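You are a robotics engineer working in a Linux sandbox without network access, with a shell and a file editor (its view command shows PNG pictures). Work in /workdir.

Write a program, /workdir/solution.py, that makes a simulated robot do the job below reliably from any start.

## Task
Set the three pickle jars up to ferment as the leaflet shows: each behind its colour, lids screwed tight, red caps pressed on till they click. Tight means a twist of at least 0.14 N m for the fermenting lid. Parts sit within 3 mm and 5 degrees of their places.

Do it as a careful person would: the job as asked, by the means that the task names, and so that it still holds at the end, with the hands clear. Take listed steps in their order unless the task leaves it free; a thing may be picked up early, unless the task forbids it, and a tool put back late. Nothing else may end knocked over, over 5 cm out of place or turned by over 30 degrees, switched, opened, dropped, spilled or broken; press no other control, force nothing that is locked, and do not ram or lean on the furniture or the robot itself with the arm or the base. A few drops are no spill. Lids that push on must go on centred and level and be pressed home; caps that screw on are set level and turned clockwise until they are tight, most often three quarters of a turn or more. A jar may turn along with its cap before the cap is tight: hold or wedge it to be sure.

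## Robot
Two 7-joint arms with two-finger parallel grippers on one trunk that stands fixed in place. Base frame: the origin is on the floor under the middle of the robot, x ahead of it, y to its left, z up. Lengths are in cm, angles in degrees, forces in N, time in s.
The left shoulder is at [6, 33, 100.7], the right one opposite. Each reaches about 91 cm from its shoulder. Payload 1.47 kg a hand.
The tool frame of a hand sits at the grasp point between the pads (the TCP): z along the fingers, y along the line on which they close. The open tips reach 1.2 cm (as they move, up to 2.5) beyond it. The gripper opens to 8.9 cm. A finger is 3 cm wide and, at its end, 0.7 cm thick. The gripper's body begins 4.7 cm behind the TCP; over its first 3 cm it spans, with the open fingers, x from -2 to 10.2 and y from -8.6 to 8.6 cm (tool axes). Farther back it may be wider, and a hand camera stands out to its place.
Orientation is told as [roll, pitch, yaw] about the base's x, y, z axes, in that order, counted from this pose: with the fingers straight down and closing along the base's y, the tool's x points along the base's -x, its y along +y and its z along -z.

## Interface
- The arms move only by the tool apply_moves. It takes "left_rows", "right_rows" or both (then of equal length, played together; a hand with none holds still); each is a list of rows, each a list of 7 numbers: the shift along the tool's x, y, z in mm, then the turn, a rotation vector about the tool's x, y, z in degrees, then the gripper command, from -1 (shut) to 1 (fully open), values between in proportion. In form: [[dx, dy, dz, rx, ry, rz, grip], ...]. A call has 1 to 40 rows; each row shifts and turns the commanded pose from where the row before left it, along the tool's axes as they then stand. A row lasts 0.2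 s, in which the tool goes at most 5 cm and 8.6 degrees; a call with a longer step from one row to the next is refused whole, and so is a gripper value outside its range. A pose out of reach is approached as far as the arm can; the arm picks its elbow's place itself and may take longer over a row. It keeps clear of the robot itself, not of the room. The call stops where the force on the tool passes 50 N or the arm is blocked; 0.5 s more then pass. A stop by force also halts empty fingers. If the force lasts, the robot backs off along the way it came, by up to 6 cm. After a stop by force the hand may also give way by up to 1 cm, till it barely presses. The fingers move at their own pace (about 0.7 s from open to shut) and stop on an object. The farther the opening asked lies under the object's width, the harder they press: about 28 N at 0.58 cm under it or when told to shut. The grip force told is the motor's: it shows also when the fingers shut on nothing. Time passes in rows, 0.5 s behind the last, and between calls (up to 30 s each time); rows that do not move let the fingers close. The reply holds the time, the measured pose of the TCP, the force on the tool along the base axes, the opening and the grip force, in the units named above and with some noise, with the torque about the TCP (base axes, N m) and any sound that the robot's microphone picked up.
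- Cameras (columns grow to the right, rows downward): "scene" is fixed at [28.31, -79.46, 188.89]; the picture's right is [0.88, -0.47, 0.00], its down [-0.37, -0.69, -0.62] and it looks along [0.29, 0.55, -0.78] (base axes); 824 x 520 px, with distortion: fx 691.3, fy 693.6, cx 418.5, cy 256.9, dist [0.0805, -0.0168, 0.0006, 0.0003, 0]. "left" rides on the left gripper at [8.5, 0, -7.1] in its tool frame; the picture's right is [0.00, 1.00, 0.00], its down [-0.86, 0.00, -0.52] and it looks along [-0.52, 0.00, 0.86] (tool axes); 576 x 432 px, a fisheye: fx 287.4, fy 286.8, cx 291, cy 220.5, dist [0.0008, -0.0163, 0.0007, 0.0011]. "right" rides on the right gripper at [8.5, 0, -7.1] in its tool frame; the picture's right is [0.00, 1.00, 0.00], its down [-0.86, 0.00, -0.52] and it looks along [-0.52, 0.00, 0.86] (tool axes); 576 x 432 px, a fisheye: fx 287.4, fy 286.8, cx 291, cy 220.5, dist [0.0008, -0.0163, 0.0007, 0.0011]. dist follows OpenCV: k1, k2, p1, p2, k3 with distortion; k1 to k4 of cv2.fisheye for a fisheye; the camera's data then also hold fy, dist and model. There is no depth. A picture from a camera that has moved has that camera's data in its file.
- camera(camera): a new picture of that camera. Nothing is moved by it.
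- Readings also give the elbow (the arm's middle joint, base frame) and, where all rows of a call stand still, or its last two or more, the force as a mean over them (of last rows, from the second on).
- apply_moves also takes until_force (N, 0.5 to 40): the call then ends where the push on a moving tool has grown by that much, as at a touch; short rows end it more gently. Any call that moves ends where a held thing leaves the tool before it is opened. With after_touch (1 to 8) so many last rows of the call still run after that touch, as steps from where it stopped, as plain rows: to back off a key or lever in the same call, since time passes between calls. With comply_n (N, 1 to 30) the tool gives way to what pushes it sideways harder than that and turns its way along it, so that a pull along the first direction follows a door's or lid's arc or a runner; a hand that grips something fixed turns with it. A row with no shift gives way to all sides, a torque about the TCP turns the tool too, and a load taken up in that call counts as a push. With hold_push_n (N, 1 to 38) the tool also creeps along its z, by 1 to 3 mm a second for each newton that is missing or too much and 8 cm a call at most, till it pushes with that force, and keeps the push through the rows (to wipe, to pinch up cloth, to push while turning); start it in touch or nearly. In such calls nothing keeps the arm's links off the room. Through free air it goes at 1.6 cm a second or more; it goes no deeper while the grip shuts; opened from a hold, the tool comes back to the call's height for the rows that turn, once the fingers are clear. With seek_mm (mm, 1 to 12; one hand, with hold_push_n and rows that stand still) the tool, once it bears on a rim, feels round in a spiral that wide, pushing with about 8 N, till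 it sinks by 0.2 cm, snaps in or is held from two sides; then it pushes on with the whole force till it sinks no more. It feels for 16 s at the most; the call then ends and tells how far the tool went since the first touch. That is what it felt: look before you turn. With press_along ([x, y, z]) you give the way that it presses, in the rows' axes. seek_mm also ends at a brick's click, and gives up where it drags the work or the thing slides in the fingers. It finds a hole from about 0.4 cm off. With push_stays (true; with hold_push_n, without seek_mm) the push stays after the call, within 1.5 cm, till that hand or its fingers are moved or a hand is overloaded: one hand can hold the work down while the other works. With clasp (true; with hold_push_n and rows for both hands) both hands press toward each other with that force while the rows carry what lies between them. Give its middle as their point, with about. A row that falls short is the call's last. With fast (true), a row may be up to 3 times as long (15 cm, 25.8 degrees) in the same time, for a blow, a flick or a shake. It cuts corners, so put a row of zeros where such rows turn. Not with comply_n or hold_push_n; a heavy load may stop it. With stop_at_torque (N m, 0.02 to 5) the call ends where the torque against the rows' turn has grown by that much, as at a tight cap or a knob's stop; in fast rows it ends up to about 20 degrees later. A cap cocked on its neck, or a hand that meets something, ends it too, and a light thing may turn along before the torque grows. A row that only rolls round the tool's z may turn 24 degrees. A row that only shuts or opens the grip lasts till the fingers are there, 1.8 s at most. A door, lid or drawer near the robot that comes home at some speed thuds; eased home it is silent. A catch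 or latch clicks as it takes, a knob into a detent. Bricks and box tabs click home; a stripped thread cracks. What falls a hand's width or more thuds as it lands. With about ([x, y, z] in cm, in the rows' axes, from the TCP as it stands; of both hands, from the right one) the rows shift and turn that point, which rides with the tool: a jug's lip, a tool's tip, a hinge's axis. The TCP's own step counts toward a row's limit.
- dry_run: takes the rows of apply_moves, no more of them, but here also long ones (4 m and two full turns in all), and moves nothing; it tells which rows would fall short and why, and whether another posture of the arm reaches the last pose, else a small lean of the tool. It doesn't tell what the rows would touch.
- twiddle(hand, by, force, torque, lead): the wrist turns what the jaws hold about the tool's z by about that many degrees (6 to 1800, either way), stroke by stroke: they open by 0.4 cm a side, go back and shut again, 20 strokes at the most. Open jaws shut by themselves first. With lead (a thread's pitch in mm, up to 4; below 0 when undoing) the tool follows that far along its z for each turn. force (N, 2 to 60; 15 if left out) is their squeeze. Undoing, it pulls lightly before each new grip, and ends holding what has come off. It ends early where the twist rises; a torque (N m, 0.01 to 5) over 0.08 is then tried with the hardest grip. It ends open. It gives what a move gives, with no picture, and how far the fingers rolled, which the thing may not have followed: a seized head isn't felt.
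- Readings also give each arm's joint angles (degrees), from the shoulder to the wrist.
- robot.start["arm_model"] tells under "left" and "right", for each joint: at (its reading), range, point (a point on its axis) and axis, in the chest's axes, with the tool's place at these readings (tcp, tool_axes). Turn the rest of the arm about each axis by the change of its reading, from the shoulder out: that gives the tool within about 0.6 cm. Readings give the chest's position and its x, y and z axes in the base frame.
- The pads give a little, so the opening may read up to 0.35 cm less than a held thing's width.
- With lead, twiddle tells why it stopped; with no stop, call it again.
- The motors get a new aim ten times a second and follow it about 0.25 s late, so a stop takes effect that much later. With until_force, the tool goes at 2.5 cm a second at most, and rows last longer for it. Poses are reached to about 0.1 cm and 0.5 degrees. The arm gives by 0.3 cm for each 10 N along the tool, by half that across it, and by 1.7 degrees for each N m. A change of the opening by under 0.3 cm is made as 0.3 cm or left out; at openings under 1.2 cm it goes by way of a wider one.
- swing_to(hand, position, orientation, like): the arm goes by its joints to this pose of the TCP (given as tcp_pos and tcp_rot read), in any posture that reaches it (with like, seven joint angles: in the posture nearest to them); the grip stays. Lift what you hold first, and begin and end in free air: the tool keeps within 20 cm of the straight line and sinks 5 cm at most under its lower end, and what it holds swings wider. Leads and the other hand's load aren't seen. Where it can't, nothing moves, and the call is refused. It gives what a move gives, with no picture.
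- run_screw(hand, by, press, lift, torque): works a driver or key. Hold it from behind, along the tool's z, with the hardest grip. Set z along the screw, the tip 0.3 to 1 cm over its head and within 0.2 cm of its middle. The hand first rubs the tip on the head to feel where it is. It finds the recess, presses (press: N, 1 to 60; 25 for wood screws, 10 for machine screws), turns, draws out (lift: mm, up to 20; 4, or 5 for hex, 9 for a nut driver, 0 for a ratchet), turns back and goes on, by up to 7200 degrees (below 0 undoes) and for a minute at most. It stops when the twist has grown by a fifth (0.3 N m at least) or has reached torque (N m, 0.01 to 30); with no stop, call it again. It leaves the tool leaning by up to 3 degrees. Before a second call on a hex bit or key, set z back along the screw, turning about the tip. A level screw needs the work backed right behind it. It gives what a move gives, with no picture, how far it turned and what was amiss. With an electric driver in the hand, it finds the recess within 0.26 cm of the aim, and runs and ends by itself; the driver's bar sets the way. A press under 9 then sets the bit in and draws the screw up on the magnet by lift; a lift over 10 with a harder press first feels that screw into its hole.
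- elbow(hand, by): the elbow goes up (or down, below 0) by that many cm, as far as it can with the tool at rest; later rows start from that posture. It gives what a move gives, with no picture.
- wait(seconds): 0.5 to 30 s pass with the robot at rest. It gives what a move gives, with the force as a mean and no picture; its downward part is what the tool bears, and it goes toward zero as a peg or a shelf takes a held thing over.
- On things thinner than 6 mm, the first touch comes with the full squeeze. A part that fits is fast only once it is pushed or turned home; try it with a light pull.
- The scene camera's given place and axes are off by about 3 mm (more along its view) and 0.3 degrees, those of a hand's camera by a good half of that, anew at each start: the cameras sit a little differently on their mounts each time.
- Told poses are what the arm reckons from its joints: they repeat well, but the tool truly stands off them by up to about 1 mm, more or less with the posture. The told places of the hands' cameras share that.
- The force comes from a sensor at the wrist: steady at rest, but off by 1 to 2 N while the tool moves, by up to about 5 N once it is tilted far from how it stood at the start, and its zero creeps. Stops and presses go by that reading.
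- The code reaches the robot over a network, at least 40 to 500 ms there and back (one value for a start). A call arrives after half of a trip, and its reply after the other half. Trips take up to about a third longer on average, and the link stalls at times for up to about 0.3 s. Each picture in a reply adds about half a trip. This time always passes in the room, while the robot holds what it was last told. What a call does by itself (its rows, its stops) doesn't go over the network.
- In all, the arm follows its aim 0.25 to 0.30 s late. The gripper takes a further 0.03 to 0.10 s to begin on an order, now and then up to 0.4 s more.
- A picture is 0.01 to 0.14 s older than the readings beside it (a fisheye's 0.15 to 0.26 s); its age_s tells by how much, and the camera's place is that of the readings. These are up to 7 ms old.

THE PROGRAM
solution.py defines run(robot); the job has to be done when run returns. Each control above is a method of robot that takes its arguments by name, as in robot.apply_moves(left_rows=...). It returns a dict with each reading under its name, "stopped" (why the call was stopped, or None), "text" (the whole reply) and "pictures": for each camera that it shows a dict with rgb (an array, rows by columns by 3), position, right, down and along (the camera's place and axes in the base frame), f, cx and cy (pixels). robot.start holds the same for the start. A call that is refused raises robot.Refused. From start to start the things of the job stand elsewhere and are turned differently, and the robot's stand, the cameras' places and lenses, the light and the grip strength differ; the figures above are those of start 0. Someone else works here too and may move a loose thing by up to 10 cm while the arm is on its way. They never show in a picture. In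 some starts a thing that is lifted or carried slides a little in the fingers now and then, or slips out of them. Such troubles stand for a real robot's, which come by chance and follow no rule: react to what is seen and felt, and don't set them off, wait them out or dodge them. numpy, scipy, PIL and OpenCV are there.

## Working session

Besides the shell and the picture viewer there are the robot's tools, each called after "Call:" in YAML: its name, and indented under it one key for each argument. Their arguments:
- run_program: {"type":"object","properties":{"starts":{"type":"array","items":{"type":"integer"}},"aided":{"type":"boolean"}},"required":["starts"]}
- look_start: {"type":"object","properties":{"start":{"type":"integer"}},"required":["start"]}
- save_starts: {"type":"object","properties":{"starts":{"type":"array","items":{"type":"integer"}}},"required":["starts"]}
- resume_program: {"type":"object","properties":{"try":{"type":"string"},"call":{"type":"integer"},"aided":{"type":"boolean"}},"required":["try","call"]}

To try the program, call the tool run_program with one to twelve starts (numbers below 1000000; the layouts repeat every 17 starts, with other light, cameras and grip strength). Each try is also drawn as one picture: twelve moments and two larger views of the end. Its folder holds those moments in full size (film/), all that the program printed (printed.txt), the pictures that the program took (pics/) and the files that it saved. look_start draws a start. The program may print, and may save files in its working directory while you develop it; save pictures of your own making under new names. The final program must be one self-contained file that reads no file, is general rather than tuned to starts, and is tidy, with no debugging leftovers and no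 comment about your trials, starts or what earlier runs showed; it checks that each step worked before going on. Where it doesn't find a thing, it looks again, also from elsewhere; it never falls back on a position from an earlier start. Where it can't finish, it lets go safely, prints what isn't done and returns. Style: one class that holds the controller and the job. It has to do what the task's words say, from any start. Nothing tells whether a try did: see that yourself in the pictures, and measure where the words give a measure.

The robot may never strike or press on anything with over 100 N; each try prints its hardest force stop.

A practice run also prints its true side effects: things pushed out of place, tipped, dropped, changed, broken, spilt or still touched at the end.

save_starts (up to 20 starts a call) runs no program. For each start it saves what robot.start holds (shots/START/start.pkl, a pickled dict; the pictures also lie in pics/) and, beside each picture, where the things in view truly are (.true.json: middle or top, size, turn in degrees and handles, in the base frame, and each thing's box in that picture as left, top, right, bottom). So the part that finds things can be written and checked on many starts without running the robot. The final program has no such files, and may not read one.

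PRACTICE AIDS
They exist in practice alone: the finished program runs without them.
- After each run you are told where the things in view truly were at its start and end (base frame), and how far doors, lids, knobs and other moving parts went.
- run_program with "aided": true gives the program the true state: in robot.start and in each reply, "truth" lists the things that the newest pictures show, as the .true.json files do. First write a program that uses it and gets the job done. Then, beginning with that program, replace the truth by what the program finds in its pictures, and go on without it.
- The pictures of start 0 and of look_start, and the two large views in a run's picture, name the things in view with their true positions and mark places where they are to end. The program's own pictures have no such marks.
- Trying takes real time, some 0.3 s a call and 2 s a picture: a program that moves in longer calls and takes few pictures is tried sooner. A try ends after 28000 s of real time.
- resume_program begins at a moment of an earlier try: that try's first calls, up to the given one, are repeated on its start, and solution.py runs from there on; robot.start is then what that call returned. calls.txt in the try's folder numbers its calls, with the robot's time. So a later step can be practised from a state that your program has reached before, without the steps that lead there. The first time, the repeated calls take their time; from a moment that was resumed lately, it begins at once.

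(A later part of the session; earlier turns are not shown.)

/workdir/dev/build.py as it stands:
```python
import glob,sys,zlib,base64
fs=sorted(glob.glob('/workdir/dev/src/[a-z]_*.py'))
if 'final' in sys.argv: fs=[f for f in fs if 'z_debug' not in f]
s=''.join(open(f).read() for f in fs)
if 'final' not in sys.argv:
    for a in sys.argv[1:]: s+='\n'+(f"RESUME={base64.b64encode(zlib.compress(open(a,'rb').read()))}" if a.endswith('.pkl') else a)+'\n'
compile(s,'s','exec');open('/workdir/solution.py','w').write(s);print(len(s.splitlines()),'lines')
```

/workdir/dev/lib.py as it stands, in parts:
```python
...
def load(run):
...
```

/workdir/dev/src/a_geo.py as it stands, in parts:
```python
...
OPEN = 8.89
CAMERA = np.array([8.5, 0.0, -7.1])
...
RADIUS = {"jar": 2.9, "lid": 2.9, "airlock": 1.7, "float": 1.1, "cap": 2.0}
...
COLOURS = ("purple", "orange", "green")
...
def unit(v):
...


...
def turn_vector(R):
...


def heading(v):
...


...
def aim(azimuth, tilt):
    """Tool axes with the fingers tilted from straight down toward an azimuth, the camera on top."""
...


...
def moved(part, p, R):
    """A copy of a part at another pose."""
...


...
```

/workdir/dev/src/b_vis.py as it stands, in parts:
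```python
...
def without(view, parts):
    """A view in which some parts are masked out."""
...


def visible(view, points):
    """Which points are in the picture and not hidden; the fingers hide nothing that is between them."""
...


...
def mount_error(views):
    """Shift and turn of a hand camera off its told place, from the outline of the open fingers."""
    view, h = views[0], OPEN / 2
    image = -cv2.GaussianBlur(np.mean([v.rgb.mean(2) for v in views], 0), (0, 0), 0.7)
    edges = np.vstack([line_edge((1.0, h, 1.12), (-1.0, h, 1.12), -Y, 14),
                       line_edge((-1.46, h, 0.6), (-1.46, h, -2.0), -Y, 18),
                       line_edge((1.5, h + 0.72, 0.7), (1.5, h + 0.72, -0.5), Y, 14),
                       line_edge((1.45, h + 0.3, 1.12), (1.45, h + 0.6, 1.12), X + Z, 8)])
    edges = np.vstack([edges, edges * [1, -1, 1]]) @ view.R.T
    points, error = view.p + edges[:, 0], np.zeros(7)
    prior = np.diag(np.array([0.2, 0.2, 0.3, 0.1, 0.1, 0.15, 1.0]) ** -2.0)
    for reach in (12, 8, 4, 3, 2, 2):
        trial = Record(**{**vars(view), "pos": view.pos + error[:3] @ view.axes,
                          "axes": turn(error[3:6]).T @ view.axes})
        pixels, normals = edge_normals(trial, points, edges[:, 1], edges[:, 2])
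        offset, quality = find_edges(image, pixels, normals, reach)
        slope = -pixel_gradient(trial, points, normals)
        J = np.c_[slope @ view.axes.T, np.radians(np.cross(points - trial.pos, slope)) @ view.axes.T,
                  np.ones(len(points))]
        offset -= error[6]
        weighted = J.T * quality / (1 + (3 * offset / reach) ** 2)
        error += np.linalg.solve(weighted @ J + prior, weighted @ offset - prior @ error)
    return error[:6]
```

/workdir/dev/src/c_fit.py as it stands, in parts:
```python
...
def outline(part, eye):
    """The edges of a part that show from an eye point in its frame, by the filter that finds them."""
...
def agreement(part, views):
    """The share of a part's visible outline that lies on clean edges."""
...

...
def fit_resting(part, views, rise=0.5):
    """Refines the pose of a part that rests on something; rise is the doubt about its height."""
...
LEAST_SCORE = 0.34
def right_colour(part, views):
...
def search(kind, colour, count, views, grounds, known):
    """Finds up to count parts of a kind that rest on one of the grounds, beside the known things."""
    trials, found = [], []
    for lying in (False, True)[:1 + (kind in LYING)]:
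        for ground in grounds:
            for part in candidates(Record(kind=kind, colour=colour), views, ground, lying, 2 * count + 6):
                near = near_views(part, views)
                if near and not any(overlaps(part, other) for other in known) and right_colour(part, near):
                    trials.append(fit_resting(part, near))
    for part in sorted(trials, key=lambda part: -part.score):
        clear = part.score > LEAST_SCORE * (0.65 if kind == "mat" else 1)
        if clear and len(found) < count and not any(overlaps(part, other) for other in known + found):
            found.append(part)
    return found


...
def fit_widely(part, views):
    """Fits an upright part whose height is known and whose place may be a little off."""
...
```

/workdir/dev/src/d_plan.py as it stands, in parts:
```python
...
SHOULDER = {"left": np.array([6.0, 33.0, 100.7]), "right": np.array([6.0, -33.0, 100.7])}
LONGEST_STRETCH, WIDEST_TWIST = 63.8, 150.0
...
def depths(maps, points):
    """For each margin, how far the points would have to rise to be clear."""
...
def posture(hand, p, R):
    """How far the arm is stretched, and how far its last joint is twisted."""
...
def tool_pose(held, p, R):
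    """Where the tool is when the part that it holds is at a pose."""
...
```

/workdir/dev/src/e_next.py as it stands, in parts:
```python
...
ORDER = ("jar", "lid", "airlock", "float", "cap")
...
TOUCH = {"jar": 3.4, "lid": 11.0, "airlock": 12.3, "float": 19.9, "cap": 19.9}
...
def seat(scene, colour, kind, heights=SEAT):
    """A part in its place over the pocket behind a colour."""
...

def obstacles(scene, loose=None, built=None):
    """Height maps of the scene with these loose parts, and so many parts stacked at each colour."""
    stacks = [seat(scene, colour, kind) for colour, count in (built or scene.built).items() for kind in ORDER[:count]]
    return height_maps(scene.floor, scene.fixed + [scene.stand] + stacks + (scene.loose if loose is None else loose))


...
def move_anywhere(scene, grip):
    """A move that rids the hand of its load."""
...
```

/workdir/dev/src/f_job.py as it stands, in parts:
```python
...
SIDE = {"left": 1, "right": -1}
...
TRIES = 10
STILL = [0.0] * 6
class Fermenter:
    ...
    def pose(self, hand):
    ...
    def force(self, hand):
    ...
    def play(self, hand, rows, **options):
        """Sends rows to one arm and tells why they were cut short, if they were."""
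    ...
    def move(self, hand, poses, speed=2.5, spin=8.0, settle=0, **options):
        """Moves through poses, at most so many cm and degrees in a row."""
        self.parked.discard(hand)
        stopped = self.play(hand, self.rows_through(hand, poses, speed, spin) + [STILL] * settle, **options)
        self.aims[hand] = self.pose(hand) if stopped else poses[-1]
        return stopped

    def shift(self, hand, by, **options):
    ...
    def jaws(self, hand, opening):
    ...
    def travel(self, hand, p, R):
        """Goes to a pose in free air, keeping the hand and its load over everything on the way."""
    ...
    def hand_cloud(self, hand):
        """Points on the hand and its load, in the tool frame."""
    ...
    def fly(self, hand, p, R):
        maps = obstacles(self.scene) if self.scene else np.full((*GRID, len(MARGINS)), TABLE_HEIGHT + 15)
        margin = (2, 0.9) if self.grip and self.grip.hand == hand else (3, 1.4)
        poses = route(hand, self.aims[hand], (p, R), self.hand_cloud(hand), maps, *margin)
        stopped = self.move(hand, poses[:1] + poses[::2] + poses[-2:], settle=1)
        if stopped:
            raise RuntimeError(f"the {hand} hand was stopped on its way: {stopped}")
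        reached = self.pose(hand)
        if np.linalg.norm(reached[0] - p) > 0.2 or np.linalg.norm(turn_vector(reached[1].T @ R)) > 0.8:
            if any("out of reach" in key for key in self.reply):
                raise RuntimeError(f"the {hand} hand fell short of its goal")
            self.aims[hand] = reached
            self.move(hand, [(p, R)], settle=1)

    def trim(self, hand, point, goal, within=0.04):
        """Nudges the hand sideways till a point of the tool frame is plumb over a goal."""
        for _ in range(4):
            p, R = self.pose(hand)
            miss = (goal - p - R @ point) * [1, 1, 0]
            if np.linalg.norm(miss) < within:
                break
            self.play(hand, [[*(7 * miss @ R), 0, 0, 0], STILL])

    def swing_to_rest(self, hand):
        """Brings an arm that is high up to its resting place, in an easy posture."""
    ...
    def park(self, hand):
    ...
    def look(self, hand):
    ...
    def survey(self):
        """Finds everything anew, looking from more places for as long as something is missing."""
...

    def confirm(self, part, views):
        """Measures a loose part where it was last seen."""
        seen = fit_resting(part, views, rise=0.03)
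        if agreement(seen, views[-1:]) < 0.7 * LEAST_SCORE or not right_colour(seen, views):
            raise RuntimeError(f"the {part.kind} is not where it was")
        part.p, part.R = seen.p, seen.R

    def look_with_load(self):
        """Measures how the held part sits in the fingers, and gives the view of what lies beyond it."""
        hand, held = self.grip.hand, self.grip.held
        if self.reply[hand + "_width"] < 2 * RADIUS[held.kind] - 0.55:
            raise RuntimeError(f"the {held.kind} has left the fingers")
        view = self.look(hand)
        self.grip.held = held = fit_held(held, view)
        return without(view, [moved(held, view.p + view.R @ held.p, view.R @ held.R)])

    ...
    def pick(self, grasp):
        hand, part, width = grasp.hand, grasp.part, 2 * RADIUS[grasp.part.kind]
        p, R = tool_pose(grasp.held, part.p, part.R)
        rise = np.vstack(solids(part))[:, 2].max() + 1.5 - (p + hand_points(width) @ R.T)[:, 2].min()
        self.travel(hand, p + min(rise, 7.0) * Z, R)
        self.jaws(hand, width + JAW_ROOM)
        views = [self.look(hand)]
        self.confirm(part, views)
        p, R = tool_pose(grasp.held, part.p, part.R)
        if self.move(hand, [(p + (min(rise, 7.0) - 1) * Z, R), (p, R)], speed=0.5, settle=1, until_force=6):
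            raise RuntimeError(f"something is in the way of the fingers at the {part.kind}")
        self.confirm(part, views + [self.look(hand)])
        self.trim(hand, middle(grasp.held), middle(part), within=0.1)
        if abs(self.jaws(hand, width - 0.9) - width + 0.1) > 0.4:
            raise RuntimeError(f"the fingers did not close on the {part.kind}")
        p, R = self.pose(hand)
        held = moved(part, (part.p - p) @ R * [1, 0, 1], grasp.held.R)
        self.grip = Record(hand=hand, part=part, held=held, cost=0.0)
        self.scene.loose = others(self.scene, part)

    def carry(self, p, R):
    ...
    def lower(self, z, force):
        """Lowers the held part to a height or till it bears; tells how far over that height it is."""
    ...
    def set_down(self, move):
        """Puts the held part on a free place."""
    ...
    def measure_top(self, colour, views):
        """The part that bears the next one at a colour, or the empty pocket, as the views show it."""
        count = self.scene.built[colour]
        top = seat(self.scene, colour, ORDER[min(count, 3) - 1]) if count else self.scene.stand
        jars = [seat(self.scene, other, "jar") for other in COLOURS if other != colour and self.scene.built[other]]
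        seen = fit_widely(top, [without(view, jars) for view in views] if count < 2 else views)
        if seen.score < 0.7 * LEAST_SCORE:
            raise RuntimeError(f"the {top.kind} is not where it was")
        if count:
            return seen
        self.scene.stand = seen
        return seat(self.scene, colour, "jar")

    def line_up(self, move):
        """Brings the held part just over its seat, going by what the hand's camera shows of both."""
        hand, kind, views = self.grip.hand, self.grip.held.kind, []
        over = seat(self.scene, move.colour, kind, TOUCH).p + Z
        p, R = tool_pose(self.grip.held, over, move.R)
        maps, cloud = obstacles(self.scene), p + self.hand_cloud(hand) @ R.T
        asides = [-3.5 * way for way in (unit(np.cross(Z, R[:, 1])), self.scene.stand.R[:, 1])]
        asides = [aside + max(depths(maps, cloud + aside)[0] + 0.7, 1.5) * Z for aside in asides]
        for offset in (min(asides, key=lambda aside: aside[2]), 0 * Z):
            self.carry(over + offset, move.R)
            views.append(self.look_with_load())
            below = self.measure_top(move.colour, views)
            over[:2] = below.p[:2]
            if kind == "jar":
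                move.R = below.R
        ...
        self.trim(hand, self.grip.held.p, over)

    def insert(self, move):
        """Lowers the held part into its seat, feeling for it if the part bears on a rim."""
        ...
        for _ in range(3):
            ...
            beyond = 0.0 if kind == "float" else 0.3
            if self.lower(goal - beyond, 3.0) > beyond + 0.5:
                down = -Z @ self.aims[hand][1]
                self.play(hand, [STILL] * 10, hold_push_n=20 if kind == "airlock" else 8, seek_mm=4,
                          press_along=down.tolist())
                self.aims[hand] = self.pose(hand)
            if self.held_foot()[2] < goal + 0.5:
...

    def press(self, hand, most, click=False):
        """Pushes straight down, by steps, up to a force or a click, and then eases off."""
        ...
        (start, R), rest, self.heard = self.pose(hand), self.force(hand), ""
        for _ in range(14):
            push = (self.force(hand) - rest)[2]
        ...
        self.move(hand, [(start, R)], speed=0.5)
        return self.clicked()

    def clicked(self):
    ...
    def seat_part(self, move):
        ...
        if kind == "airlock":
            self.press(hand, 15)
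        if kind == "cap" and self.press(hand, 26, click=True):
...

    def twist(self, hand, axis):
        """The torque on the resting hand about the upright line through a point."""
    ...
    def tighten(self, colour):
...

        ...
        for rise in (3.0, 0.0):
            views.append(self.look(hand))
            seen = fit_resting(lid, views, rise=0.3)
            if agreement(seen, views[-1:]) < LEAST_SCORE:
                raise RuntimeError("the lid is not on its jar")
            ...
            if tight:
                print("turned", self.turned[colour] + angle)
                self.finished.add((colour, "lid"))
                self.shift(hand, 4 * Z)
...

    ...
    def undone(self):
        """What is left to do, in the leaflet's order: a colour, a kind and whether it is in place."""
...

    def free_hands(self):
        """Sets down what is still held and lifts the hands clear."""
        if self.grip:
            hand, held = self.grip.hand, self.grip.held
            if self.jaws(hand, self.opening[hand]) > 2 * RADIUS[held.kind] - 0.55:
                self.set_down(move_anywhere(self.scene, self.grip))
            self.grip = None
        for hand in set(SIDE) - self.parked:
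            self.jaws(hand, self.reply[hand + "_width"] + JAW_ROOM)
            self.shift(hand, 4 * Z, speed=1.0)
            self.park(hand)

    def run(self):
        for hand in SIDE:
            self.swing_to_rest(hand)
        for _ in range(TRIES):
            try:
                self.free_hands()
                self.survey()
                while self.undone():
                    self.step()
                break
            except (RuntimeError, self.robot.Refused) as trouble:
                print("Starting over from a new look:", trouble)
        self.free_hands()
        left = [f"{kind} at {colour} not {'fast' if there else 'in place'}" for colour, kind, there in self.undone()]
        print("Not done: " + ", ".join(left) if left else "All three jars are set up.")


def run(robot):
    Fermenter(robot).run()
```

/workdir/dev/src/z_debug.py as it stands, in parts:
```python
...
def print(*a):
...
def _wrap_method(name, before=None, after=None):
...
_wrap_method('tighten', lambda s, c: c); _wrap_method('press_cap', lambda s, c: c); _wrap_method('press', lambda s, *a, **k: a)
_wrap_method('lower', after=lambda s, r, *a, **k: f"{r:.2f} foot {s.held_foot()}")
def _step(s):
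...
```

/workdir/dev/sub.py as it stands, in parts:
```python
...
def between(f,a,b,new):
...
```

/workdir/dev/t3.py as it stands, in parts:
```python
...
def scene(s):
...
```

```bash
cd /workdir; export OMP_NUM_THREADS=1 OPENBLAS_NUM_THREADS=1; python3 - <<'E'
import sys; sys.path.insert(0,'dev'); from sub import *
sub('b_vis.py','views[0], OPEN / 2','views[0], OPEN / 2 + 0.04')
sub('c_fit.py','(0.65 if kind == "mat" else 1)','(1 if kind in RADIUS else 0.65)')
sub('f_job.py','''        self.aims[hand] = self.pose(hand) if stopped else poses[-1]
        return stopped
''','''        self.aims[hand] = self.pose(hand) if stopped or self.fell_short() else poses[-1]
        return stopped

    def fell_short(self):
        return any("out of reach" in key for key in self.reply)
''')
between('f_job.py','''        reached = self.pose(hand)
        if np''','''    def trim(''','''        if self.is_off(hand, p, R, 0.2):
            self.aims[hand] = self.pose(hand)
            if self.move(hand, [(p, R)], speed=1.0, settle=1) or self.is_off(hand, p, R, 0.5):
                raise RuntimeError(f"the {hand} hand fell short of its goal")

    def is_off(self, hand, p, R, within):
        now_p, now_R = self.pose(hand)
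        return np.linalg.norm(now_p - p) > within or np.linalg.norm(turn_vector(now_R.T @ R)) > 4 * within

''')
between('f_job.py','''    def confirm(self''','''    def look_with_load''','''    def confirm(self, part, views, least):
        """Measures a loose part where it was last seen; the newest view has to show it."""
        seen = fit_resting(part, views, rise=0.06)
        if agreement(seen, views[-1:]) < least or not right_colour(seen, views):
            raise RuntimeError(f"the {part.kind} is not where it was")
        part.p, part.R = seen.p, seen.R

''')
sub('f_job.py','self.confirm(part, views)\n','self.confirm(part, views, 0.8 * LEAST_SCORE)\n')
sub('f_job.py','''        self.confirm(part, views + [self.look(hand)])
''','''        views.append(self.look(hand))
        self.confirm(part, views, 0.45 * LEAST_SCORE)
''')
sub('f_job.py','held=held, cost=0.0)','held=held, cost=0.0, view=without(views[-1], [part]))')
sub('f_job.py','''        count = self.scene.built[colour]
        top = seat(self.scene, colour, ORDER[min(count, 3) - 1]) if count else self.scene.stand
''','''        count, top = self.scene.built[colour], bearer(self.scene, colour)
''')
between('f_job.py','''    def line_up(self''','''            self.carry(over + offset''','''    def vantage(self, p, R, target):
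        """A small, free step from a pose of the tool after which the camera sees a target past the load."""
        hand, view, maps = self.grip.hand, self.grip.view, obstacles(self.scene)
        forward, steps = unit(np.cross(Z, R[:, 1])), []
        for aside, up in product((-3.5 * forward, -3.5 * self.scene.stand.R[:, 1], 0 * Z, 2.5 * forward), (1.5, 4.0)):
            step = aside + max(depths(maps, p + aside + self.hand_cloud(hand) @ R.T)[0] + 0.7, up) * Z
            edges = np.vstack(list(outline(target, (p + step + R @ CAMERA - target.p) @ target.R).values()))
            local = (target.p + edges[:, 0] @ target.R.T - p - step) @ R
            excess = max(posture(hand, p + step, R)[0] - LONGEST_STRETCH, 0)
            steps.append((0.02 * step[2] + 0.005 * len(steps) + excess
                          - visible(view, view.p + local @ view.R.T).mean(), step))
        return min(steps, key=lambda pair: pair[0])[1]

    def line_up(self, move):
        """Brings the held part just over its seat, going by what the hand's camera shows of both."""
        hand, kind, views = self.grip.hand, self.grip.held.kind, []
        over = seat(self.scene, move.colour, kind, TOUCH).p + Z
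        for offset in (self.vantage(*tool_pose(self.grip.held, over, move.R), bearer(self.scene, move.colour)), 0 * Z):
''')
sub('e_next.py','def obstacles(scene','''def bearer(scene, colour):
    """The thing that takes the next part at a colour."""
    count = scene.built[colour]
    return seat(scene, colour, ORDER[min(count, 3) - 1]) if count else scene.stand


def obstacles(scene''')
sub('f_job.py','''            if self.lower(goal - beyond, 3.0) > beyond + 0.5:
                down = -Z @ self.aims[hand][1]
                self.play(hand, [STILL] * 10, hold_push_n=20 if kind == "airlock" else 8, seek_mm=4,
                          press_along=down.tolist())
''','''            if all(self.lower(goal - beyond, force) > beyond + 0.5 for force in (3.0, 5.0)):
                down = -Z @ self.aims[hand][1]
                self.play(hand, [STILL] * 10, hold_push_n=8, seek_mm=4, press_along=down.tolist())
''')
between('f_job.py','''        for _ in range(14):''','''        return self.clicked()
''','''        for _ in range(16):
            push, p = self.force(hand) - rest, self.pose(hand)[0]
            if push[2] > most - 1 or (click and self.clicked()) or p[2] < start[2] - 1.0:
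                break
            aside = (0.5 * (start - p) + 0.04 * push) * [1, 1, 0]
            if self.shift(hand, aside - min(0.4, (most - push[2]) / 12) * Z, speed=0.2, settle=2):
                break
        self.move(hand, [(start, R)], speed=0.3)
''')
sub('f_job.py','self.press(hand, 15)','self.press(hand, 8)')
between('f_job.py','''    def free_hands(self''','''def run(robot)''','''    def free_hands(self):
        """Sets down what is still held and takes the hands away, high over whatever may have moved."""
        if self.grip:
            hand, held = self.grip.hand, self.grip.held
            if self.jaws(hand, self.opening[hand]) > 2 * RADIUS[held.kind] - 0.55:
                self.set_down(move_anywhere(self.scene, self.grip))
            self.grip = None
        if self.scene:
            self.scene.floor = np.maximum(self.scene.floor, np.float32(self.scene.table + 11))
        for hand in set(SIDE) - self.parked:
            self.park(hand)

    def inspect(self):
        """Checks from above that all the caps are in their places."""
        stand = self.scene.stand.p
        hand = min(SIDE, key=lambda hand: hand in self.parked)
        R = aim(heading(stand - SHOULDER[hand]), 25)
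        self.travel(hand, stand + 40 * Z - R @ CAMERA, R)
        self.jaws(hand, OPEN)
        view = self.look(hand)
        if any(fit_widely(seat(self.scene, colour, "cap"), [view]).score < LEAST_SCORE for colour in COLOURS):
            raise RuntimeError("a cap is not in its place")
        self.park(hand)

    def run(self):
        for hand in SIDE:
            self.swing_to_rest(hand)
        for attempt in range(TRIES + 1):
            try:
                self.free_hands()
                if attempt < TRIES:
                    self.survey()
                    while self.undone():
                        self.step()
                    self.inspect()
                    return print("All three jars are set up.")
            except (RuntimeError, self.robot.Refused) as trouble:
                print("Trouble:", trouble)
        left = self.undone() if self.scene else [(colour, "jar", False) for colour in COLOURS]
        print("Not done:", ", ".join(f"{kind} at {colour} not {'fast' if there else 'in place'}"
                                     for colour, kind, there in left))


''')
sub('f_job.py','''                print("turned", self.turned[colour] + angle)
''','')
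sub('z_debug.py','''_wrap_method('lower',''','''_wrap_method('turn_tight', after=lambda s, r, h, axis, rest, room: f"{r} {s.twist(h, axis) - rest:.2f} turned {[round(v) for v in s.turned.values()]} room {room:.0f}")
_wrap_method('lower',''')
E
python3 dev/build.py TRIES=4 STATES=1
```

```text
1601 lines
```

Call:
run_program:
  starts: [0,1,2,3,5,6,7,8,9,11,14,15]
  aided: true

```text
start 0: the program ran to its end; ended at 935 s after 481 calls; force stops 0; side effects: none; picture: runs/014_start0/film.png
truly, at the start (base frame, cm): jar stand middle [70.0, 0.9, 75.7], turned -93.0 degrees; red cabbage jar middle [75.6, 21.5, 80.0], turned -89.0 degrees; airlock middle [56.6, -18.3, 78.7], turned -41.0 degrees; airlock float middle [79.6, 4.5, 75.8], turned -83.0 degrees; carrot jar middle [75.4, 39.9, 80.0], turned -89.0 degrees; airlock middle [84.2, -26.4, 78.7], turned 172.0 degrees; airlock float middle [70.1, -27.6, 76.8], turned -94.0 degrees; gherkin jar middle [75.5, 30.7, 80.0], turned -89.0 degrees; airlock middle [83.0, -36.7, 78.7], turned -30.0 degrees; airlock float middle [68.2, -42.4, 75.0], turned -178.0 degrees; fermenting lid middle [63.4, 39.8, 76.3], turned -89.0 degrees; dust cap middle [63.1, -19.6, 75.7], turned -94.0 degrees; fermenting lid middle [63.5, 30.6, 76.3], turned -89.0 degrees; dust cap middle [62.6, -27.1, 75.7], turned -94.0 degrees; fermenting lid middle [62.3, 19.7, 76.3], turned -163.0 degrees; dust cap middle [61.8, -39.4, 75.7], turned -78.0 degrees
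truly, at the end (base frame, cm): jar stand middle [70.0, 0.9, 75.7], turned -94.0 degrees; red cabbage jar middle [71.7, 9.0, 80.0], turned -95.0 degrees; airlock middle [71.7, 9.0, 89.2], turned -11.0 degrees; airlock float middle [71.7, 9.1, 90.8], turned -88.0 degrees; carrot jar middle [71.2, 0.8, 80.0], turned -96.0 degrees; airlock middle [71.2, 0.8, 89.2], turned -157.0 degrees; airlock float middle [71.2, 0.8, 90.8], turned -66.0 degrees; gherkin jar middle [70.7, -7.4, 80.0], turned -95.0 degrees; airlock middle [70.7, -7.4, 89.2], turned -15.0 degrees; airlock float middle [70.5, -7.4, 90.8], turned -150.0 degrees; fermenting lid middle [71.2, 0.8, 85.0], turned 178.0 degrees; dust cap middle [71.7, 9.0, 93.5], turned -63.0 degrees; fermenting lid middle [71.7, 9.0, 85.0], turned -151.0 degrees; dust cap middle [71.2, 0.8, 93.5], turned -34.0 degrees; fermenting lid middle [70.7, -7.4, 85.0], turned 164.0 degrees; dust cap middle [70.7, -7.4, 93.5], turned -63.0 degrees
All three jars are set up.

start 1: the program ran to its end; ended at 1101 s after 500 calls; force stops 0; side effects: none; picture: runs/014_start1/film.png
truly, at the start (base frame, cm): jar stand middle [69.3, 17.7, 75.7], turned -89.0 degrees; red cabbage jar middle [72.5, 36.3, 80.0], turned -91.0 degrees; airlock middle [70.6, -13.9, 76.7], turned 95.0 degrees; airlock float middle [72.8, -27.2, 75.1], turned 170.0 degrees; carrot jar middle [72.7, 54.7, 80.0], turned -91.0 degrees; airlock middle [57.2, -8.8, 78.7], turned 79.0 degrees; airlock float middle [68.0, -10.2, 76.8], turned -100.0 degrees; gherkin jar middle [72.6, 45.5, 80.0], turned -91.0 degrees; airlock middle [86.5, -21.2, 75.7], turned 55.0 degrees; airlock float middle [53.1, -17.3, 75.8], turned -91.0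 degrees; fermenting lid middle [60.7, 54.8, 76.3], turned -91.0 degrees; dust cap middle [64.3, -1.5, 75.7], turned -96.0 degrees; fermenting lid middle [60.6, 45.6, 76.3], turned -91.0 degrees; dust cap middle [64.3, -9.1, 75.7], turned -40.0 degrees; fermenting lid middle [60.5, 36.4, 76.3], turned -91.0 degrees; dust cap middle [63.9, -23.7, 75.7], turned 106.0 degrees
truly, at the end (base frame, cm): jar stand middle [69.3, 17.7, 75.7], turned -89.0 degrees; red cabbage jar middle [70.3, 26.0, 80.0], turned -91.0 degrees; airlock middle [70.3, 26.0, 89.2], turned -126.0 degrees; airlock float middle [72.8, -27.2, 75.1], turned 170.0 degrees; carrot jar middle [70.5, 17.7, 80.0], turned -91.0 degrees; airlock middle [70.5, 17.7, 89.2], turned 110.0 degrees; airlock float middle [55.8, 12.0, 75.8], turned -146.0 degrees; gherkin jar middle [70.6, 9.5, 80.0], turned -91.0 degrees; airlock middle [87.1, -18.2, 75.7], turned -147.0 degrees; airlock float middle [53.1, -17.3, 75.8], turned -91.0 degrees; fermenting lid middle [70.6, 9.5, 85.0], turned -168.0 degrees; dust cap middle [64.3, -1.5, 75.7], turned -96.0 degrees; fermenting lid middle [70.3, 26.0, 85.0], turned 162.0 degrees; dust cap middle [64.3, -9.1, 75.7], turned -40.0 degrees; fermenting lid middle [70.5, 17.7, 85.0], turned 163.0 degrees; dust cap middle [63.9, -23.7, 75.7], turned 106.0 degrees
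Trouble: the airlock is not where it was
Trouble: there is no way to bring a airlock to its seat
Trouble: there is no way to bring a airlock to its seat
Trouble: there is no way to bring a airlock to its seat
float at green not in place, cap at purple not in place, cap at orange not in place, cap at green not in place

start 2: the program ran to its end; ended at 1094 s after 490 calls; force stops 0; side effects: none; picture: runs/014_start2/film.png
truly, at the start (base frame, cm): jar stand middle [69.9, 16.2, 75.7], turned -72.0 degrees; red cabbage jar middle [76.4, 36.5, 80.0], turned -87.0 degrees; airlock middle [85.8, 4.5, 78.7], turned 34.0 degrees; airlock float middle [62.7, -27.2, 76.8], turned -167.0 degrees; carrot jar middle [75.5, 54.8, 80.0], turned -87.0 degrees; airlock middle [54.4, -27.4, 78.7], turned -132.0 degrees; airlock float middle [66.6, -15.5, 76.8], turned -84.0 degrees; gherkin jar middle [77.1, 46.4, 80.0], turned -20.0 degrees; airlock middle [71.8, -26.7, 76.7], turned 63.0 degrees; airlock float middle [55.6, 7.4, 75.8], turned -15.0 degrees; fermenting lid middle [63.5, 54.3, 76.3], turned -87.0 degrees; dust cap middle [58.2, -5.3, 75.7], turned 13.0 degrees; fermenting lid middle [64.0, 45.1, 76.3], turned -87.0 degrees; dust cap middle [58.7, -11.9, 75.7], turned -71.0 degrees; fermenting lid middle [64.4, 35.9, 76.3], turned -87.0 degrees; dust cap middle [60.1, -19.2, 75.7], turned 112.0 degrees
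truly, at the end (base frame, cm): jar stand middle [69.7, 16.0, 75.7], turned -74.0 degrees; red cabbage jar middle [68.6, 24.2, 80.0], turned -76.0 degrees; airlock middle [68.6, 24.2, 89.2], turned 50.0 degrees; airlock float middle [72.9, 8.5, 90.8], turned -122.0 degrees; carrot jar middle [70.9, 16.4, 80.0], turned -76.0 degrees; airlock middle [73.2, 8.5, 89.2], turned -102.0 degrees; airlock float middle [70.9, 16.5, 90.8], turned -52.0 degrees; gherkin jar middle [73.2, 8.4, 80.0], turned -76.0 degrees; airlock middle [70.9, 16.3, 89.2], turned 105.0 degrees; airlock float middle [68.5, 24.2, 90.8], turned 7.0 degrees; fermenting lid middle [73.2, 8.4, 85.0], turned -137.0 degrees; dust cap middle [68.6, 24.2, 93.5], turned 59.0 degrees; fermenting lid middle [68.6, 24.2, 85.0], turned -180.0 degrees; dust cap middle [70.9, 16.3, 93.5], turned -41.0 degrees; fermenting lid middle [70.9, 16.4, 85.0], turned -104.0 degrees; dust cap middle [73.2, 8.5, 93.5], turned 141.0 degrees
All three jars are set up.

start 3: the program ran to its end; ended at 903 s after 474 calls; force stops 0; side effects: none; picture: runs/014_start3/film.png
truly, at the start (base frame, cm): jar stand middle [68.3, 5.8, 75.7], turned -93.0 degrees; red cabbage jar middle [75.1, 26.1, 80.0], turned 164.0 degrees; airlock middle [58.0, -5.9, 78.7], turned -123.0 degrees; airlock float middle [51.1, -2.2, 75.8], turned 172.0 degrees; carrot jar middle [72.0, 45.1, 80.0], turned -84.0 degrees; airlock middle [69.1, -27.5, 76.7], turned 73.0 degrees; airlock float middle [68.5, -22.0, 76.8], turned -90.0 degrees; gherkin jar middle [73.0, 36.0, 80.0], turned -84.0 degrees; airlock middle [81.7, -5.0, 78.7], turned 117.0 degrees; airlock float middle [76.0, -34.5, 76.8], turned 81.0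 degrees; fermenting lid middle [60.1, 43.9, 76.3], turned -84.0 degrees; dust cap middle [61.0, -14.5, 75.7], turned -90.0 degrees; fermenting lid middle [61.0, 34.8, 76.3], turned -84.0 degrees; dust cap middle [61.3, -23.3, 75.7], turned -104.0 degrees; fermenting lid middle [62.0, 25.6, 76.3], turned -84.0 degrees; dust cap middle [62.3, -38.7, 74.7], turned -29.0 degrees
truly, at the end (base frame, cm): jar stand middle [68.4, 5.8, 75.7], turned -93.0 degrees; red cabbage jar middle [70.0, 13.9, 80.0], turned -95.0 degrees; airlock middle [69.1, -2.5, 89.2], turned -121.0 degrees; airlock float middle [70.0, 13.9, 90.8], turned -161.0 degrees; carrot jar middle [69.6, 5.8, 80.0], turned -94.0 degrees; airlock middle [69.6, 5.7, 89.2], turned 90.0 degrees; airlock float middle [69.1, -2.4, 90.8], turned -82.0 degrees; gherkin jar middle [69.2, -2.5, 80.0], turned -95.0 degrees; airlock middle [70.0, 13.9, 89.2], turned 119.0 degrees; airlock float middle [69.6, 5.6, 90.8], turned 46.0 degrees; fermenting lid middle [69.6, 5.8, 85.0], turned 170.0 degrees; dust cap middle [70.0, 13.9, 93.5], turned -57.0 degrees; fermenting lid middle [70.0, 13.9, 85.0], turned 169.0 degrees; dust cap middle [69.1, -2.5, 93.5], turned -89.0 degrees; fermenting lid middle [69.2, -2.5, 85.0], turned -146.0 degrees; dust cap middle [69.6, 5.7, 93.5], turned 75.0 degrees
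All three jars are set up.

start 5: the program ran to its end; ended at 1070 s after 510 calls; force stops 0; side effects: none; picture: runs/014_start5/film.png
truly, at the start (base frame, cm): jar stand middle [71.9, 6.7, 75.7], turned -88.0 degrees; red cabbage jar middle [72.8, 26.8, 80.0], turned -92.0 degrees; airlock middle [55.3, 2.7, 78.7], turned -76.0 degrees; airlock float middle [53.3, -12.9, 75.8], turned -96.0 degrees; carrot jar middle [71.6, 47.0, 80.0], turned 136.0 degrees; airlock middle [61.9, -40.7, 78.7], turned 56.0 degrees; airlock float middle [70.6, -25.1, 76.8], turned -87.0 degrees; gherkin jar middle [73.4, 35.0, 80.0], turned 105.0 degrees; airlock middle [79.3, -39.7, 78.7], turned -1.0 degrees; airlock float middle [55.3, -3.3, 75.8], turned -90.0 degrees; fermenting lid middle [61.4, 45.7, 76.3], turned -92.0 degrees; dust cap middle [62.7, -18.0, 75.7], turned -87.0 degrees; fermenting lid middle [61.1, 36.5, 76.3], turned -92.0 degrees; dust cap middle [63.1, -25.5, 75.7], turned -87.0 degrees; fermenting lid middle [61.9, 25.7, 76.3], turned 167.0 degrees; dust cap middle [63.5, -33.0, 75.7], turned -87.0 degrees
truly, at the end (base frame, cm): jar stand middle [71.9, 6.7, 75.7], turned -88.0 degrees; red cabbage jar middle [72.9, 14.9, 80.0], turned -90.0 degrees; airlock middle [72.9, 14.9, 89.2], turned -61.0 degrees; airlock float middle [72.8, 6.8, 90.8], turned -69.0 degrees; carrot jar middle [73.1, 6.7, 80.0], turned -90.0 degrees; airlock middle [73.4, -1.5, 89.2], turned 101.0 degrees; airlock float middle [73.5, -1.5, 90.8], turned -56.0 degrees; gherkin jar middle [73.4, -1.5, 80.0], turned -91.0 degrees; airlock middle [73.1, 6.7, 89.2], turned 0.0 degrees; airlock float middle [72.7, 14.8, 90.8], turned -76.0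 degrees; fermenting lid middle [73.4, -1.5, 85.0], turned -151.0 degrees; dust cap middle [72.9, 14.9, 93.5], turned -43.0 degrees; fermenting lid middle [72.9, 14.9, 85.0], turned -124.0 degrees; dust cap middle [73.1, 6.7, 93.5], turned -56.0 degrees; fermenting lid middle [73.1, 6.7, 85.0], turned 104.0 degrees; dust cap middle [73.4, -1.5, 93.5], turned -27.0 degrees
All three jars are set up.

start 6: the program ran to its end; ended at 1077 s after 468 calls; force stops 0; side effects: none; picture: runs/014_start6/film.png
truly, at the start (base frame, cm): jar stand middle [68.0, 16.2, 75.7], turned -92.0 degrees; red cabbage jar middle [75.2, 35.9, 80.0], turned -88.0 degrees; airlock middle [85.9, -7.8, 75.7], turned -62.0 degrees; airlock float middle [60.6, -29.4, 75.8], turned 75.0 degrees; carrot jar middle [74.7, 54.2, 80.0], turned -88.0 degrees; airlock middle [51.9, -9.3, 78.7], turned 76.0 degrees; airlock float middle [68.5, -12.0, 76.8], turned -90.0 degrees; gherkin jar middle [74.9, 45.1, 80.0], turned -88.0 degrees; airlock middle [55.2, 2.1, 78.7], turned -67.0 degrees; airlock float middle [84.0, -25.2, 75.8], turned -157.0 degrees; fermenting lid middle [62.7, 53.9, 76.3], turned -88.0 degrees; dust cap middle [61.0, -4.5, 75.7], turned -90.0 degrees; fermenting lid middle [62.9, 44.7, 76.3], turned -88.0 degrees; dust cap middle [61.0, -12.0, 75.7], turned -90.0 degrees; fermenting lid middle [63.2, 35.5, 76.3], turned -88.0 degrees; dust cap middle [62.1, -18.2, 75.7], turned -36.0 degrees
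truly, at the end (base frame, cm): jar stand middle [68.0, 16.2, 75.7], turned -93.0 degrees; red cabbage jar middle [69.6, 24.3, 80.0], turned -95.0 degrees; airlock middle [69.6, 24.4, 89.2], turned -157.0 degrees; airlock float middle [68.8, 8.1, 90.8], turned 102.0 degrees; carrot jar middle [69.2, 16.1, 80.0], turned -94.0 degrees; airlock middle [68.8, 8.0, 89.2], turned 72.0 degrees; airlock float middle [69.5, 24.3, 90.8], turned -77.0 degrees; gherkin jar middle [68.8, 8.0, 80.0], turned -94.0 degrees; airlock middle [69.2, 16.1, 89.2], turned -51.0 degrees; airlock float middle [69.2, 16.3, 90.8], turned -116.0 degrees; fermenting lid middle [69.6, 24.3, 85.0], turned -166.0 degrees; dust cap middle [69.2, 16.1, 93.5], turned -60.0 degrees; fermenting lid middle [69.2, 16.1, 85.0], turned 165.0 degrees; dust cap middle [69.6, 24.4, 93.5], turned -46.0 degrees; fermenting lid middle [68.8, 8.0, 85.0], turned 150.0 degrees; dust cap middle [68.8, 8.0, 93.5], turned -6.0 degrees
All three jars are set up.

start 7: the program ran to its end; ended at 1256 s after 607 calls; force stops 0; side effects: none; picture: runs/014_start7/film.png
truly, at the start (base frame, cm): jar stand middle [66.9, 12.7, 75.7], turned -92.0 degrees; red cabbage jar middle [71.9, 33.8, 80.0], turned 176.0 degrees; airlock middle [55.1, 6.9, 78.7], turned -65.0 degrees; airlock float middle [67.6, -32.2, 75.8], turned 83.0 degrees; carrot jar middle [73.8, 50.8, 80.0], turned -90.0 degrees; airlock middle [69.6, -4.8, 76.7], turned 79.0 degrees; airlock float middle [68.5, -17.0, 76.8], turned -90.0 degrees; gherkin jar middle [73.8, 41.6, 80.0], turned -90.0 degrees; airlock middle [71.3, -11.4, 76.7], turned -39.0 degrees; airlock float middle [54.6, -21.7, 75.8], turned -79.0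 degrees; fermenting lid middle [60.8, 52.6, 76.3], turned -65.0 degrees; dust cap middle [61.0, -9.5, 75.7], turned -90.0 degrees; fermenting lid middle [63.7, 43.3, 76.3], turned -116.0 degrees; dust cap middle [61.0, -17.0, 75.7], turned -90.0 degrees; fermenting lid middle [61.7, 32.4, 76.3], turned -90.0 degrees; dust cap middle [62.7, -23.9, 75.7], turned -90.0 degrees
truly, at the end (base frame, cm): jar stand middle [66.9, 12.7, 75.7], turned -92.0 degrees; red cabbage jar middle [68.4, 20.8, 80.0], turned 176.0 degrees; airlock middle [68.4, 20.8, 89.2], turned -49.0 degrees; airlock float middle [67.8, 4.4, 90.8], turned 110.0 degrees; carrot jar middle [68.1, 12.7, 80.0], turned -94.0 degrees; airlock middle [68.1, 12.7, 89.2], turned 16.0 degrees; airlock float middle [68.3, 12.6, 90.8], turned -81.0 degrees; gherkin jar middle [67.8, 4.4, 80.0], turned -92.0 degrees; airlock middle [67.8, 4.4, 89.2], turned 122.0 degrees; airlock float middle [68.5, 20.9, 90.8], turned -44.0 degrees; fermenting lid middle [68.1, 12.7, 85.0], turned -143.0 degrees; dust cap middle [68.4, 20.8, 93.5], turned -55.0 degrees; fermenting lid middle [68.4, 20.8, 85.0], turned 166.0 degrees; dust cap middle [68.1, 12.7, 93.5], turned -58.0 degrees; fermenting lid middle [67.8, 4.4, 85.0], turned -150.0 degrees; dust cap middle [67.8, 4.4, 93.5], turned -74.0 degrees
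Trouble: the airlock is not where it was
Trouble: the lid is not where it was
All three jars are set up.

start 8: the program ran to its end; ended at 1067 s after 484 calls; force stops 0; side effects: none; picture: runs/014_start8/film.png
truly, at the start (base frame, cm): jar stand middle [69.3, 11.5, 75.7], turned -85.0 degrees; red cabbage jar middle [73.7, 30.4, 80.0], turned -149.0 degrees; airlock middle [55.1, 8.0, 78.7], turned 145.0 degrees; airlock float middle [54.4, -4.0, 75.8], turned 134.0 degrees; carrot jar middle [73.9, 50.7, 80.0], turned -94.0 degrees; airlock middle [87.6, -24.1, 75.7], turned 118.0 degrees; airlock float middle [68.5, -17.0, 76.8], turned -90.0 degrees; gherkin jar middle [75.0, 42.6, 80.0], turned 113.0 degrees; airlock middle [55.3, -9.2, 78.7], turned 67.0 degrees; airlock float middle [84.6, -8.1, 75.8], turned -54.0 degrees; fermenting lid middle [61.9, 51.5, 76.3], turned -94.0 degrees; dust cap middle [61.0, -9.5, 75.7], turned -90.0 degrees; fermenting lid middle [61.3, 42.3, 76.3], turned -94.0 degrees; dust cap middle [61.0, -17.0, 75.7], turned -90.0 degrees; fermenting lid middle [60.7, 33.1, 76.3], turned -94.0 degrees; dust cap middle [61.9, -33.1, 74.7], turned 149.0 degrees
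truly, at the end (base frame, cm): jar stand middle [69.3, 11.5, 75.7], turned -85.0 degrees; red cabbage jar middle [69.7, 19.8, 80.0], turned -86.0 degrees; airlock middle [70.5, 11.7, 89.2], turned 161.0 degrees; airlock float middle [69.7, 19.8, 90.8], turned 144.0 degrees; carrot jar middle [70.5, 11.6, 80.0], turned -87.0 degrees; airlock middle [69.7, 19.8, 89.2], turned 112.0 degrees; airlock float middle [71.3, 3.4, 90.8], turned -84.0 degrees; gherkin jar middle [71.2, 3.5, 80.0], turned -87.0 degrees; airlock middle [71.2, 3.5, 89.2], turned 67.0 degrees; airlock float middle [70.5, 11.8, 90.8], turned -44.0 degrees; fermenting lid middle [71.2, 3.5, 85.0], turned -156.0 degrees; dust cap middle [69.7, 19.8, 93.5], turned -59.0 degrees; fermenting lid middle [70.5, 11.6, 85.0], turned 175.0 degrees; dust cap middle [70.5, 11.7, 93.5], turned -59.0 degrees; fermenting lid middle [69.7, 19.8, 85.0], turned -170.0 degrees; dust cap middle [71.2, 3.5, 93.5], turned -90.0 degrees
All three jars are set up.

start 9: the program ran to its end; ended at 937 s after 391 calls; force stops 1, the hardest at 55 N; side effects: pj lock0 is still touched; pj float2 is still touched; pj float2 does not stay where it was left; picture: runs/014_start9/film.png
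truly, at the start (base frame, cm): jar stand middle [66.8, 7.6, 75.7], turned -90.0 degrees; red cabbage jar middle [76.2, 26.5, 80.0], turned 42.0 degrees; airlock middle [66.5, -37.5, 78.7], turned 30.0 degrees; airlock float middle [52.4, 5.4, 75.8], turned -147.0 degrees; carrot jar middle [73.7, 45.8, 80.0], turned -85.0 degrees; airlock middle [83.4, -34.2, 78.7], turned 16.0 degrees; airlock float middle [68.0, -23.3, 76.8], turned -92.0 degrees; gherkin jar middle [74.5, 36.6, 80.0], turned -85.0 degrees; airlock middle [81.3, -10.2, 78.7], turned 76.0 degrees; airlock float middle [81.9, -27.9, 75.0], turned -90.0 degrees; fermenting lid middle [61.7, 44.8, 76.3], turned -85.0 degrees; dust cap middle [60.7, -15.6, 75.7], turned -92.0 degrees; fermenting lid middle [62.5, 35.6, 76.3], turned -85.0 degrees; dust cap middle [61.6, -21.8, 75.7], turned 85.0 degrees; fermenting lid middle [63.3, 26.5, 76.3], turned -85.0 degrees; dust cap middle [59.2, -35.7, 75.7], turned 112.0 degrees
truly, at the end (base frame, cm): jar stand middle [66.9, 7.6, 75.7], turned -90.0 degrees; red cabbage jar middle [68.1, 15.8, 80.0], turned -92.0 degrees; airlock middle [51.4, -2.7, 75.7], turned 138.0 degrees; airlock float middle [68.1, 15.8, 90.8], turned -130.0 degrees; carrot jar middle [68.1, 7.6, 80.0], turned -93.0 degrees; airlock middle [68.1, 7.7, 89.2], turned 46.0 degrees; airlock float middle [68.1, -0.5, 88.1], turned -82.0 degrees; gherkin jar middle [68.0, -0.5, 80.0], turned -90.0 degrees; airlock middle [68.1, 15.8, 89.2], turned 107.0 degrees; airlock float middle [56.3, -4.0, 76.8], turned -3.0 degrees; fermenting lid middle [68.1, 7.6, 85.0], turned -163.0 degrees; dust cap middle [60.7, -15.6, 75.7], turned -92.0 degrees; fermenting lid middle [68.1, 15.8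, 85.0], turned -118.0 degrees; dust cap middle [61.6, -21.8, 75.7], turned 85.0 degrees; fermenting lid middle [68.0, -0.5, 85.0], turned -86.0 degrees; dust cap middle [59.2, -35.7, 75.7], turned 112.0 degrees
Trouble: the right hand fell short of its goal
Trouble: the right hand fell short of its goal
Trouble: the right hand fell short of its goal
Trouble: the right hand fell short of its goal
Trouble: the right hand fell short of its goal
loat at orange not in place, cap at purple not in place, cap at orange not in place, cap at green not in place

start 11: the program ran to its end; ended at 873 s after 466 calls; force stops 0; side effects: none; picture: runs/014_start11/film.png
truly, at the start (base frame, cm): jar stand middle [66.7, 6.1, 75.7], turned -96.0 degrees; red cabbage jar middle [72.7, 27.4, 80.0], turned -176.0 degrees; airlock middle [79.8, -0.3, 78.7], turned -63.0 degrees; airlock float middle [52.1, 12.8, 75.8], turned 168.0 degrees; carrot jar middle [72.9, 46.3, 80.0], turned -85.0 degrees; airlock middle [82.2, -8.3, 78.7], turned -87.0 degrees; airlock float middle [70.7, -22.2, 76.8], turned -89.0 degrees; gherkin jar middle [73.7, 37.1, 80.0], turned -85.0 degrees; airlock middle [84.6, -22.5, 75.7], turned -47.0 degrees; airlock float middle [53.2, -17.1, 75.8], turned 123.0 degrees; fermenting lid middle [58.3, 46.5, 76.3], turned 65.0 degrees; dust cap middle [65.0, -11.6, 75.7], turned -155.0 degrees; fermenting lid middle [61.8, 36.0, 76.3], turned -85.0 degrees; dust cap middle [63.2, -22.3, 75.7], turned -89.0 degrees; fermenting lid middle [62.6, 26.9, 76.3], turned -85.0 degrees; dust cap middle [63.5, -36.8, 75.3], turned -176.0 degrees
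truly, at the end (base frame, cm): jar stand middle [66.8, 6.1, 75.7], turned -96.0 degrees; red cabbage jar middle [68.9, 14.2, 80.0], turned -98.0 degrees; airlock middle [67.0, -2.1, 89.2], turned -77.0 degrees; airlock float middle [68.8, 14.1, 90.8], turned -177.0 degrees; carrot jar middle [68.0, 6.0, 80.0], turned -98.0 degrees; airlock middle [68.0, 6.0, 89.2], turned -74.0 degrees; airlock float middle [66.9, -2.1, 90.8], turned -81.0 degrees; gherkin jar middle [67.1, -2.1, 80.0], turned -99.0 degrees; airlock middle [68.9, 14.2, 89.2], turned -14.0 degrees; airlock float middle [67.9, 6.0, 90.8], turned 131.0 degrees; fermenting lid middle [67.1, -2.1, 85.0], turned -13.0 degrees; dust cap middle [68.0, 6.0, 93.5], turned -155.0 degrees; fermenting lid middle [68.9, 14.2, 85.0], turned -117.0 degrees; dust cap middle [68.9, 14.2, 93.5], turned -58.0 degrees; fermenting lid middle [68.0, 6.0, 85.0], turned -146.0 degrees; dust cap middle [67.0, -2.1, 93.5], turned 126.0 degrees
All three jars are set up.

start 14: the program ran to its end; ended at 1549 s after 697 calls; force stops 0; side effects: none; picture: runs/014_start14/film.png
truly, at the start (base frame, cm): jar stand middle [69.0, 1.2, 75.7], turned -99.0 degrees; red cabbage jar middle [71.6, 22.2, 80.0], turned 103.0 degrees; airlock middle [64.5, -18.3, 76.7], turned -2.0 degrees; airlock float middle [52.5, -7.1, 75.8], turned 70.0 degrees; carrot jar middle [74.7, 39.1, 80.0], turned -95.0 degrees; airlock middle [84.2, -35.5, 78.7], turned -61.0 degrees; airlock float middle [68.5, -27.0, 76.8], turned -90.0 degrees; gherkin jar middle [73.9, 29.9, 80.0], turned -95.0 degrees; airlock middle [82.9, -19.0, 78.7], turned 71.0 degrees; airlock float middle [70.1, -44.1, 75.8], turned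 11.0 degrees; fermenting lid middle [62.7, 40.1, 76.3], turned -95.0 degrees; dust cap middle [61.6, -20.6, 75.7], turned 29.0 degrees; fermenting lid middle [63.1, 30.9, 76.3], turned -168.0 degrees; dust cap middle [61.0, -27.0, 75.7], turned -90.0 degrees; fermenting lid middle [60.0, 20.8, 76.3], turned 103.0 degrees; dust cap middle [61.6, -33.4, 75.7], turned -142.0 degrees
truly, at the end (base frame, cm): jar stand middle [69.0, 1.2, 75.7], turned -99.0 degrees; red cabbage jar middle [71.5, 9.2, 80.0], turned -101.0 degrees; airlock middle [71.5, 9.2, 89.2], turned -34.0 degrees; airlock float middle [68.9, -7.0, 94.4], turned 66.0 degrees; carrot jar middle [70.3, 1.0, 80.0], turned -101.0 degrees; airlock middle [68.9, -7.0, 89.2], turned -45.0 degrees; airlock float middle [68.9, -6.9, 90.8], turned -74.0 degrees; gherkin jar middle [69.0, -7.0, 80.0], turned -101.0 degrees; airlock middle [70.3, 1.1, 89.2], turned 86.0 degrees; airlock float middle [70.3, 1.2, 90.8], turned 53.0 degrees; fermenting lid middle [70.3, 1.0, 85.0], turned -157.0 degrees; dust cap middle [61.6, -20.6, 75.7], turned 29.0 degrees; fermenting lid middle [71.5, 9.2, 85.0], turned -155.0 degrees; dust cap middle [61.0, -27.0, 75.7], turned -90.0 degrees; fermenting lid middle [69.0, -7.0, 85.0], turned 56.0 degrees; dust cap middle [61.6, -33.4, 75.7], turned -142.0 degrees
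Trouble: the float is not where it was
Trouble: there is no way to bring a float to its seat
Trouble: there is no way to bring a float to its seat
Trouble: there is no way to bring a float to its seat
float at green not in place, cap at purple not in place, cap at orange not in place, cap at green not in place

start 15: the program ran to its end; ended at 1116 s after 552 calls; force stops 0; side effects: none; picture: runs/014_start15/film.png
truly, at the start (base frame, cm): jar stand middle [67.8, 6.2, 75.7], turned -90.0 degrees; red cabbage jar middle [71.9, 26.5, 80.0], turned 108.0 degrees; airlock middle [79.6, -9.0, 78.7], turned 177.0 degrees; airlock float middle [54.0, -31.2, 75.8], turned 43.0 degrees; carrot jar middle [78.9, 43.7, 80.0], turned -69.0 degrees; airlock middle [57.1, -7.9, 78.7], turned -115.0 degrees; airlock float middle [69.3, -22.9, 76.8], turned -90.0 degrees; gherkin jar middle [75.5, 35.4, 80.0], turned -102.0 degrees; airlock middle [72.1, -14.4, 76.7], turned -162.0 degrees; airlock float middle [84.7, -6.3, 75.8], turned 25.0 degrees; fermenting lid middle [65.6, 46.9, 76.3], turned -102.0 degrees; dust cap middle [63.4, -13.9, 75.7], turned -85.0 degrees; fermenting lid middle [63.8, 37.8, 76.3], turned -102.0 degrees; dust cap middle [63.4, -23.1, 75.7], turned -97.0 degrees; fermenting lid middle [61.9, 28.8, 76.3], turned -102.0 degrees; dust cap middle [64.2, -36.7, 75.5], turned -40.0 degrees
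truly, at the end (base frame, cm): jar stand middle [67.8, 6.2, 75.7], turned -90.0 degrees; red cabbage jar middle [69.1, 14.4, 80.0], turned -90.0 degrees; airlock middle [69.1, 6.2, 89.2], turned -168.0 degrees; airlock float middle [69.2, -1.8, 90.8], turned 72.0 degrees; carrot jar middle [69.1, 6.2, 80.0], turned -91.0 degrees; airlock middle [69.1, 14.4, 89.2], turned 76.0 degrees; airlock float middle [69.0, 6.0, 90.8], turned -81.0 degrees; gherkin jar middle [69.0, -2.0, 80.0], turned -92.0 degrees; airlock middle [69.0, -2.0, 89.2], turned 135.0 degrees; airlock float middle [68.9, 14.6, 90.8], turned 25.0 degrees; fermenting lid middle [69.0, -2.0, 85.0], turned -178.0 degrees; dust cap middle [69.1, 14.4, 93.5], turned -54.0 degrees; fermenting lid middle [69.1, 6.2, 85.0], turned 168.0 degrees; dust cap middle [69.0, -2.0, 93.5], turned -81.0 degrees; fermenting lid middle [69.1, 14.4, 85.0], turned -177.0 degrees; dust cap middle [69.1, 6.2, 93.5], turned 77.0 degrees
Trouble: the airlock does not go into its seat
All three jars are set up.
```

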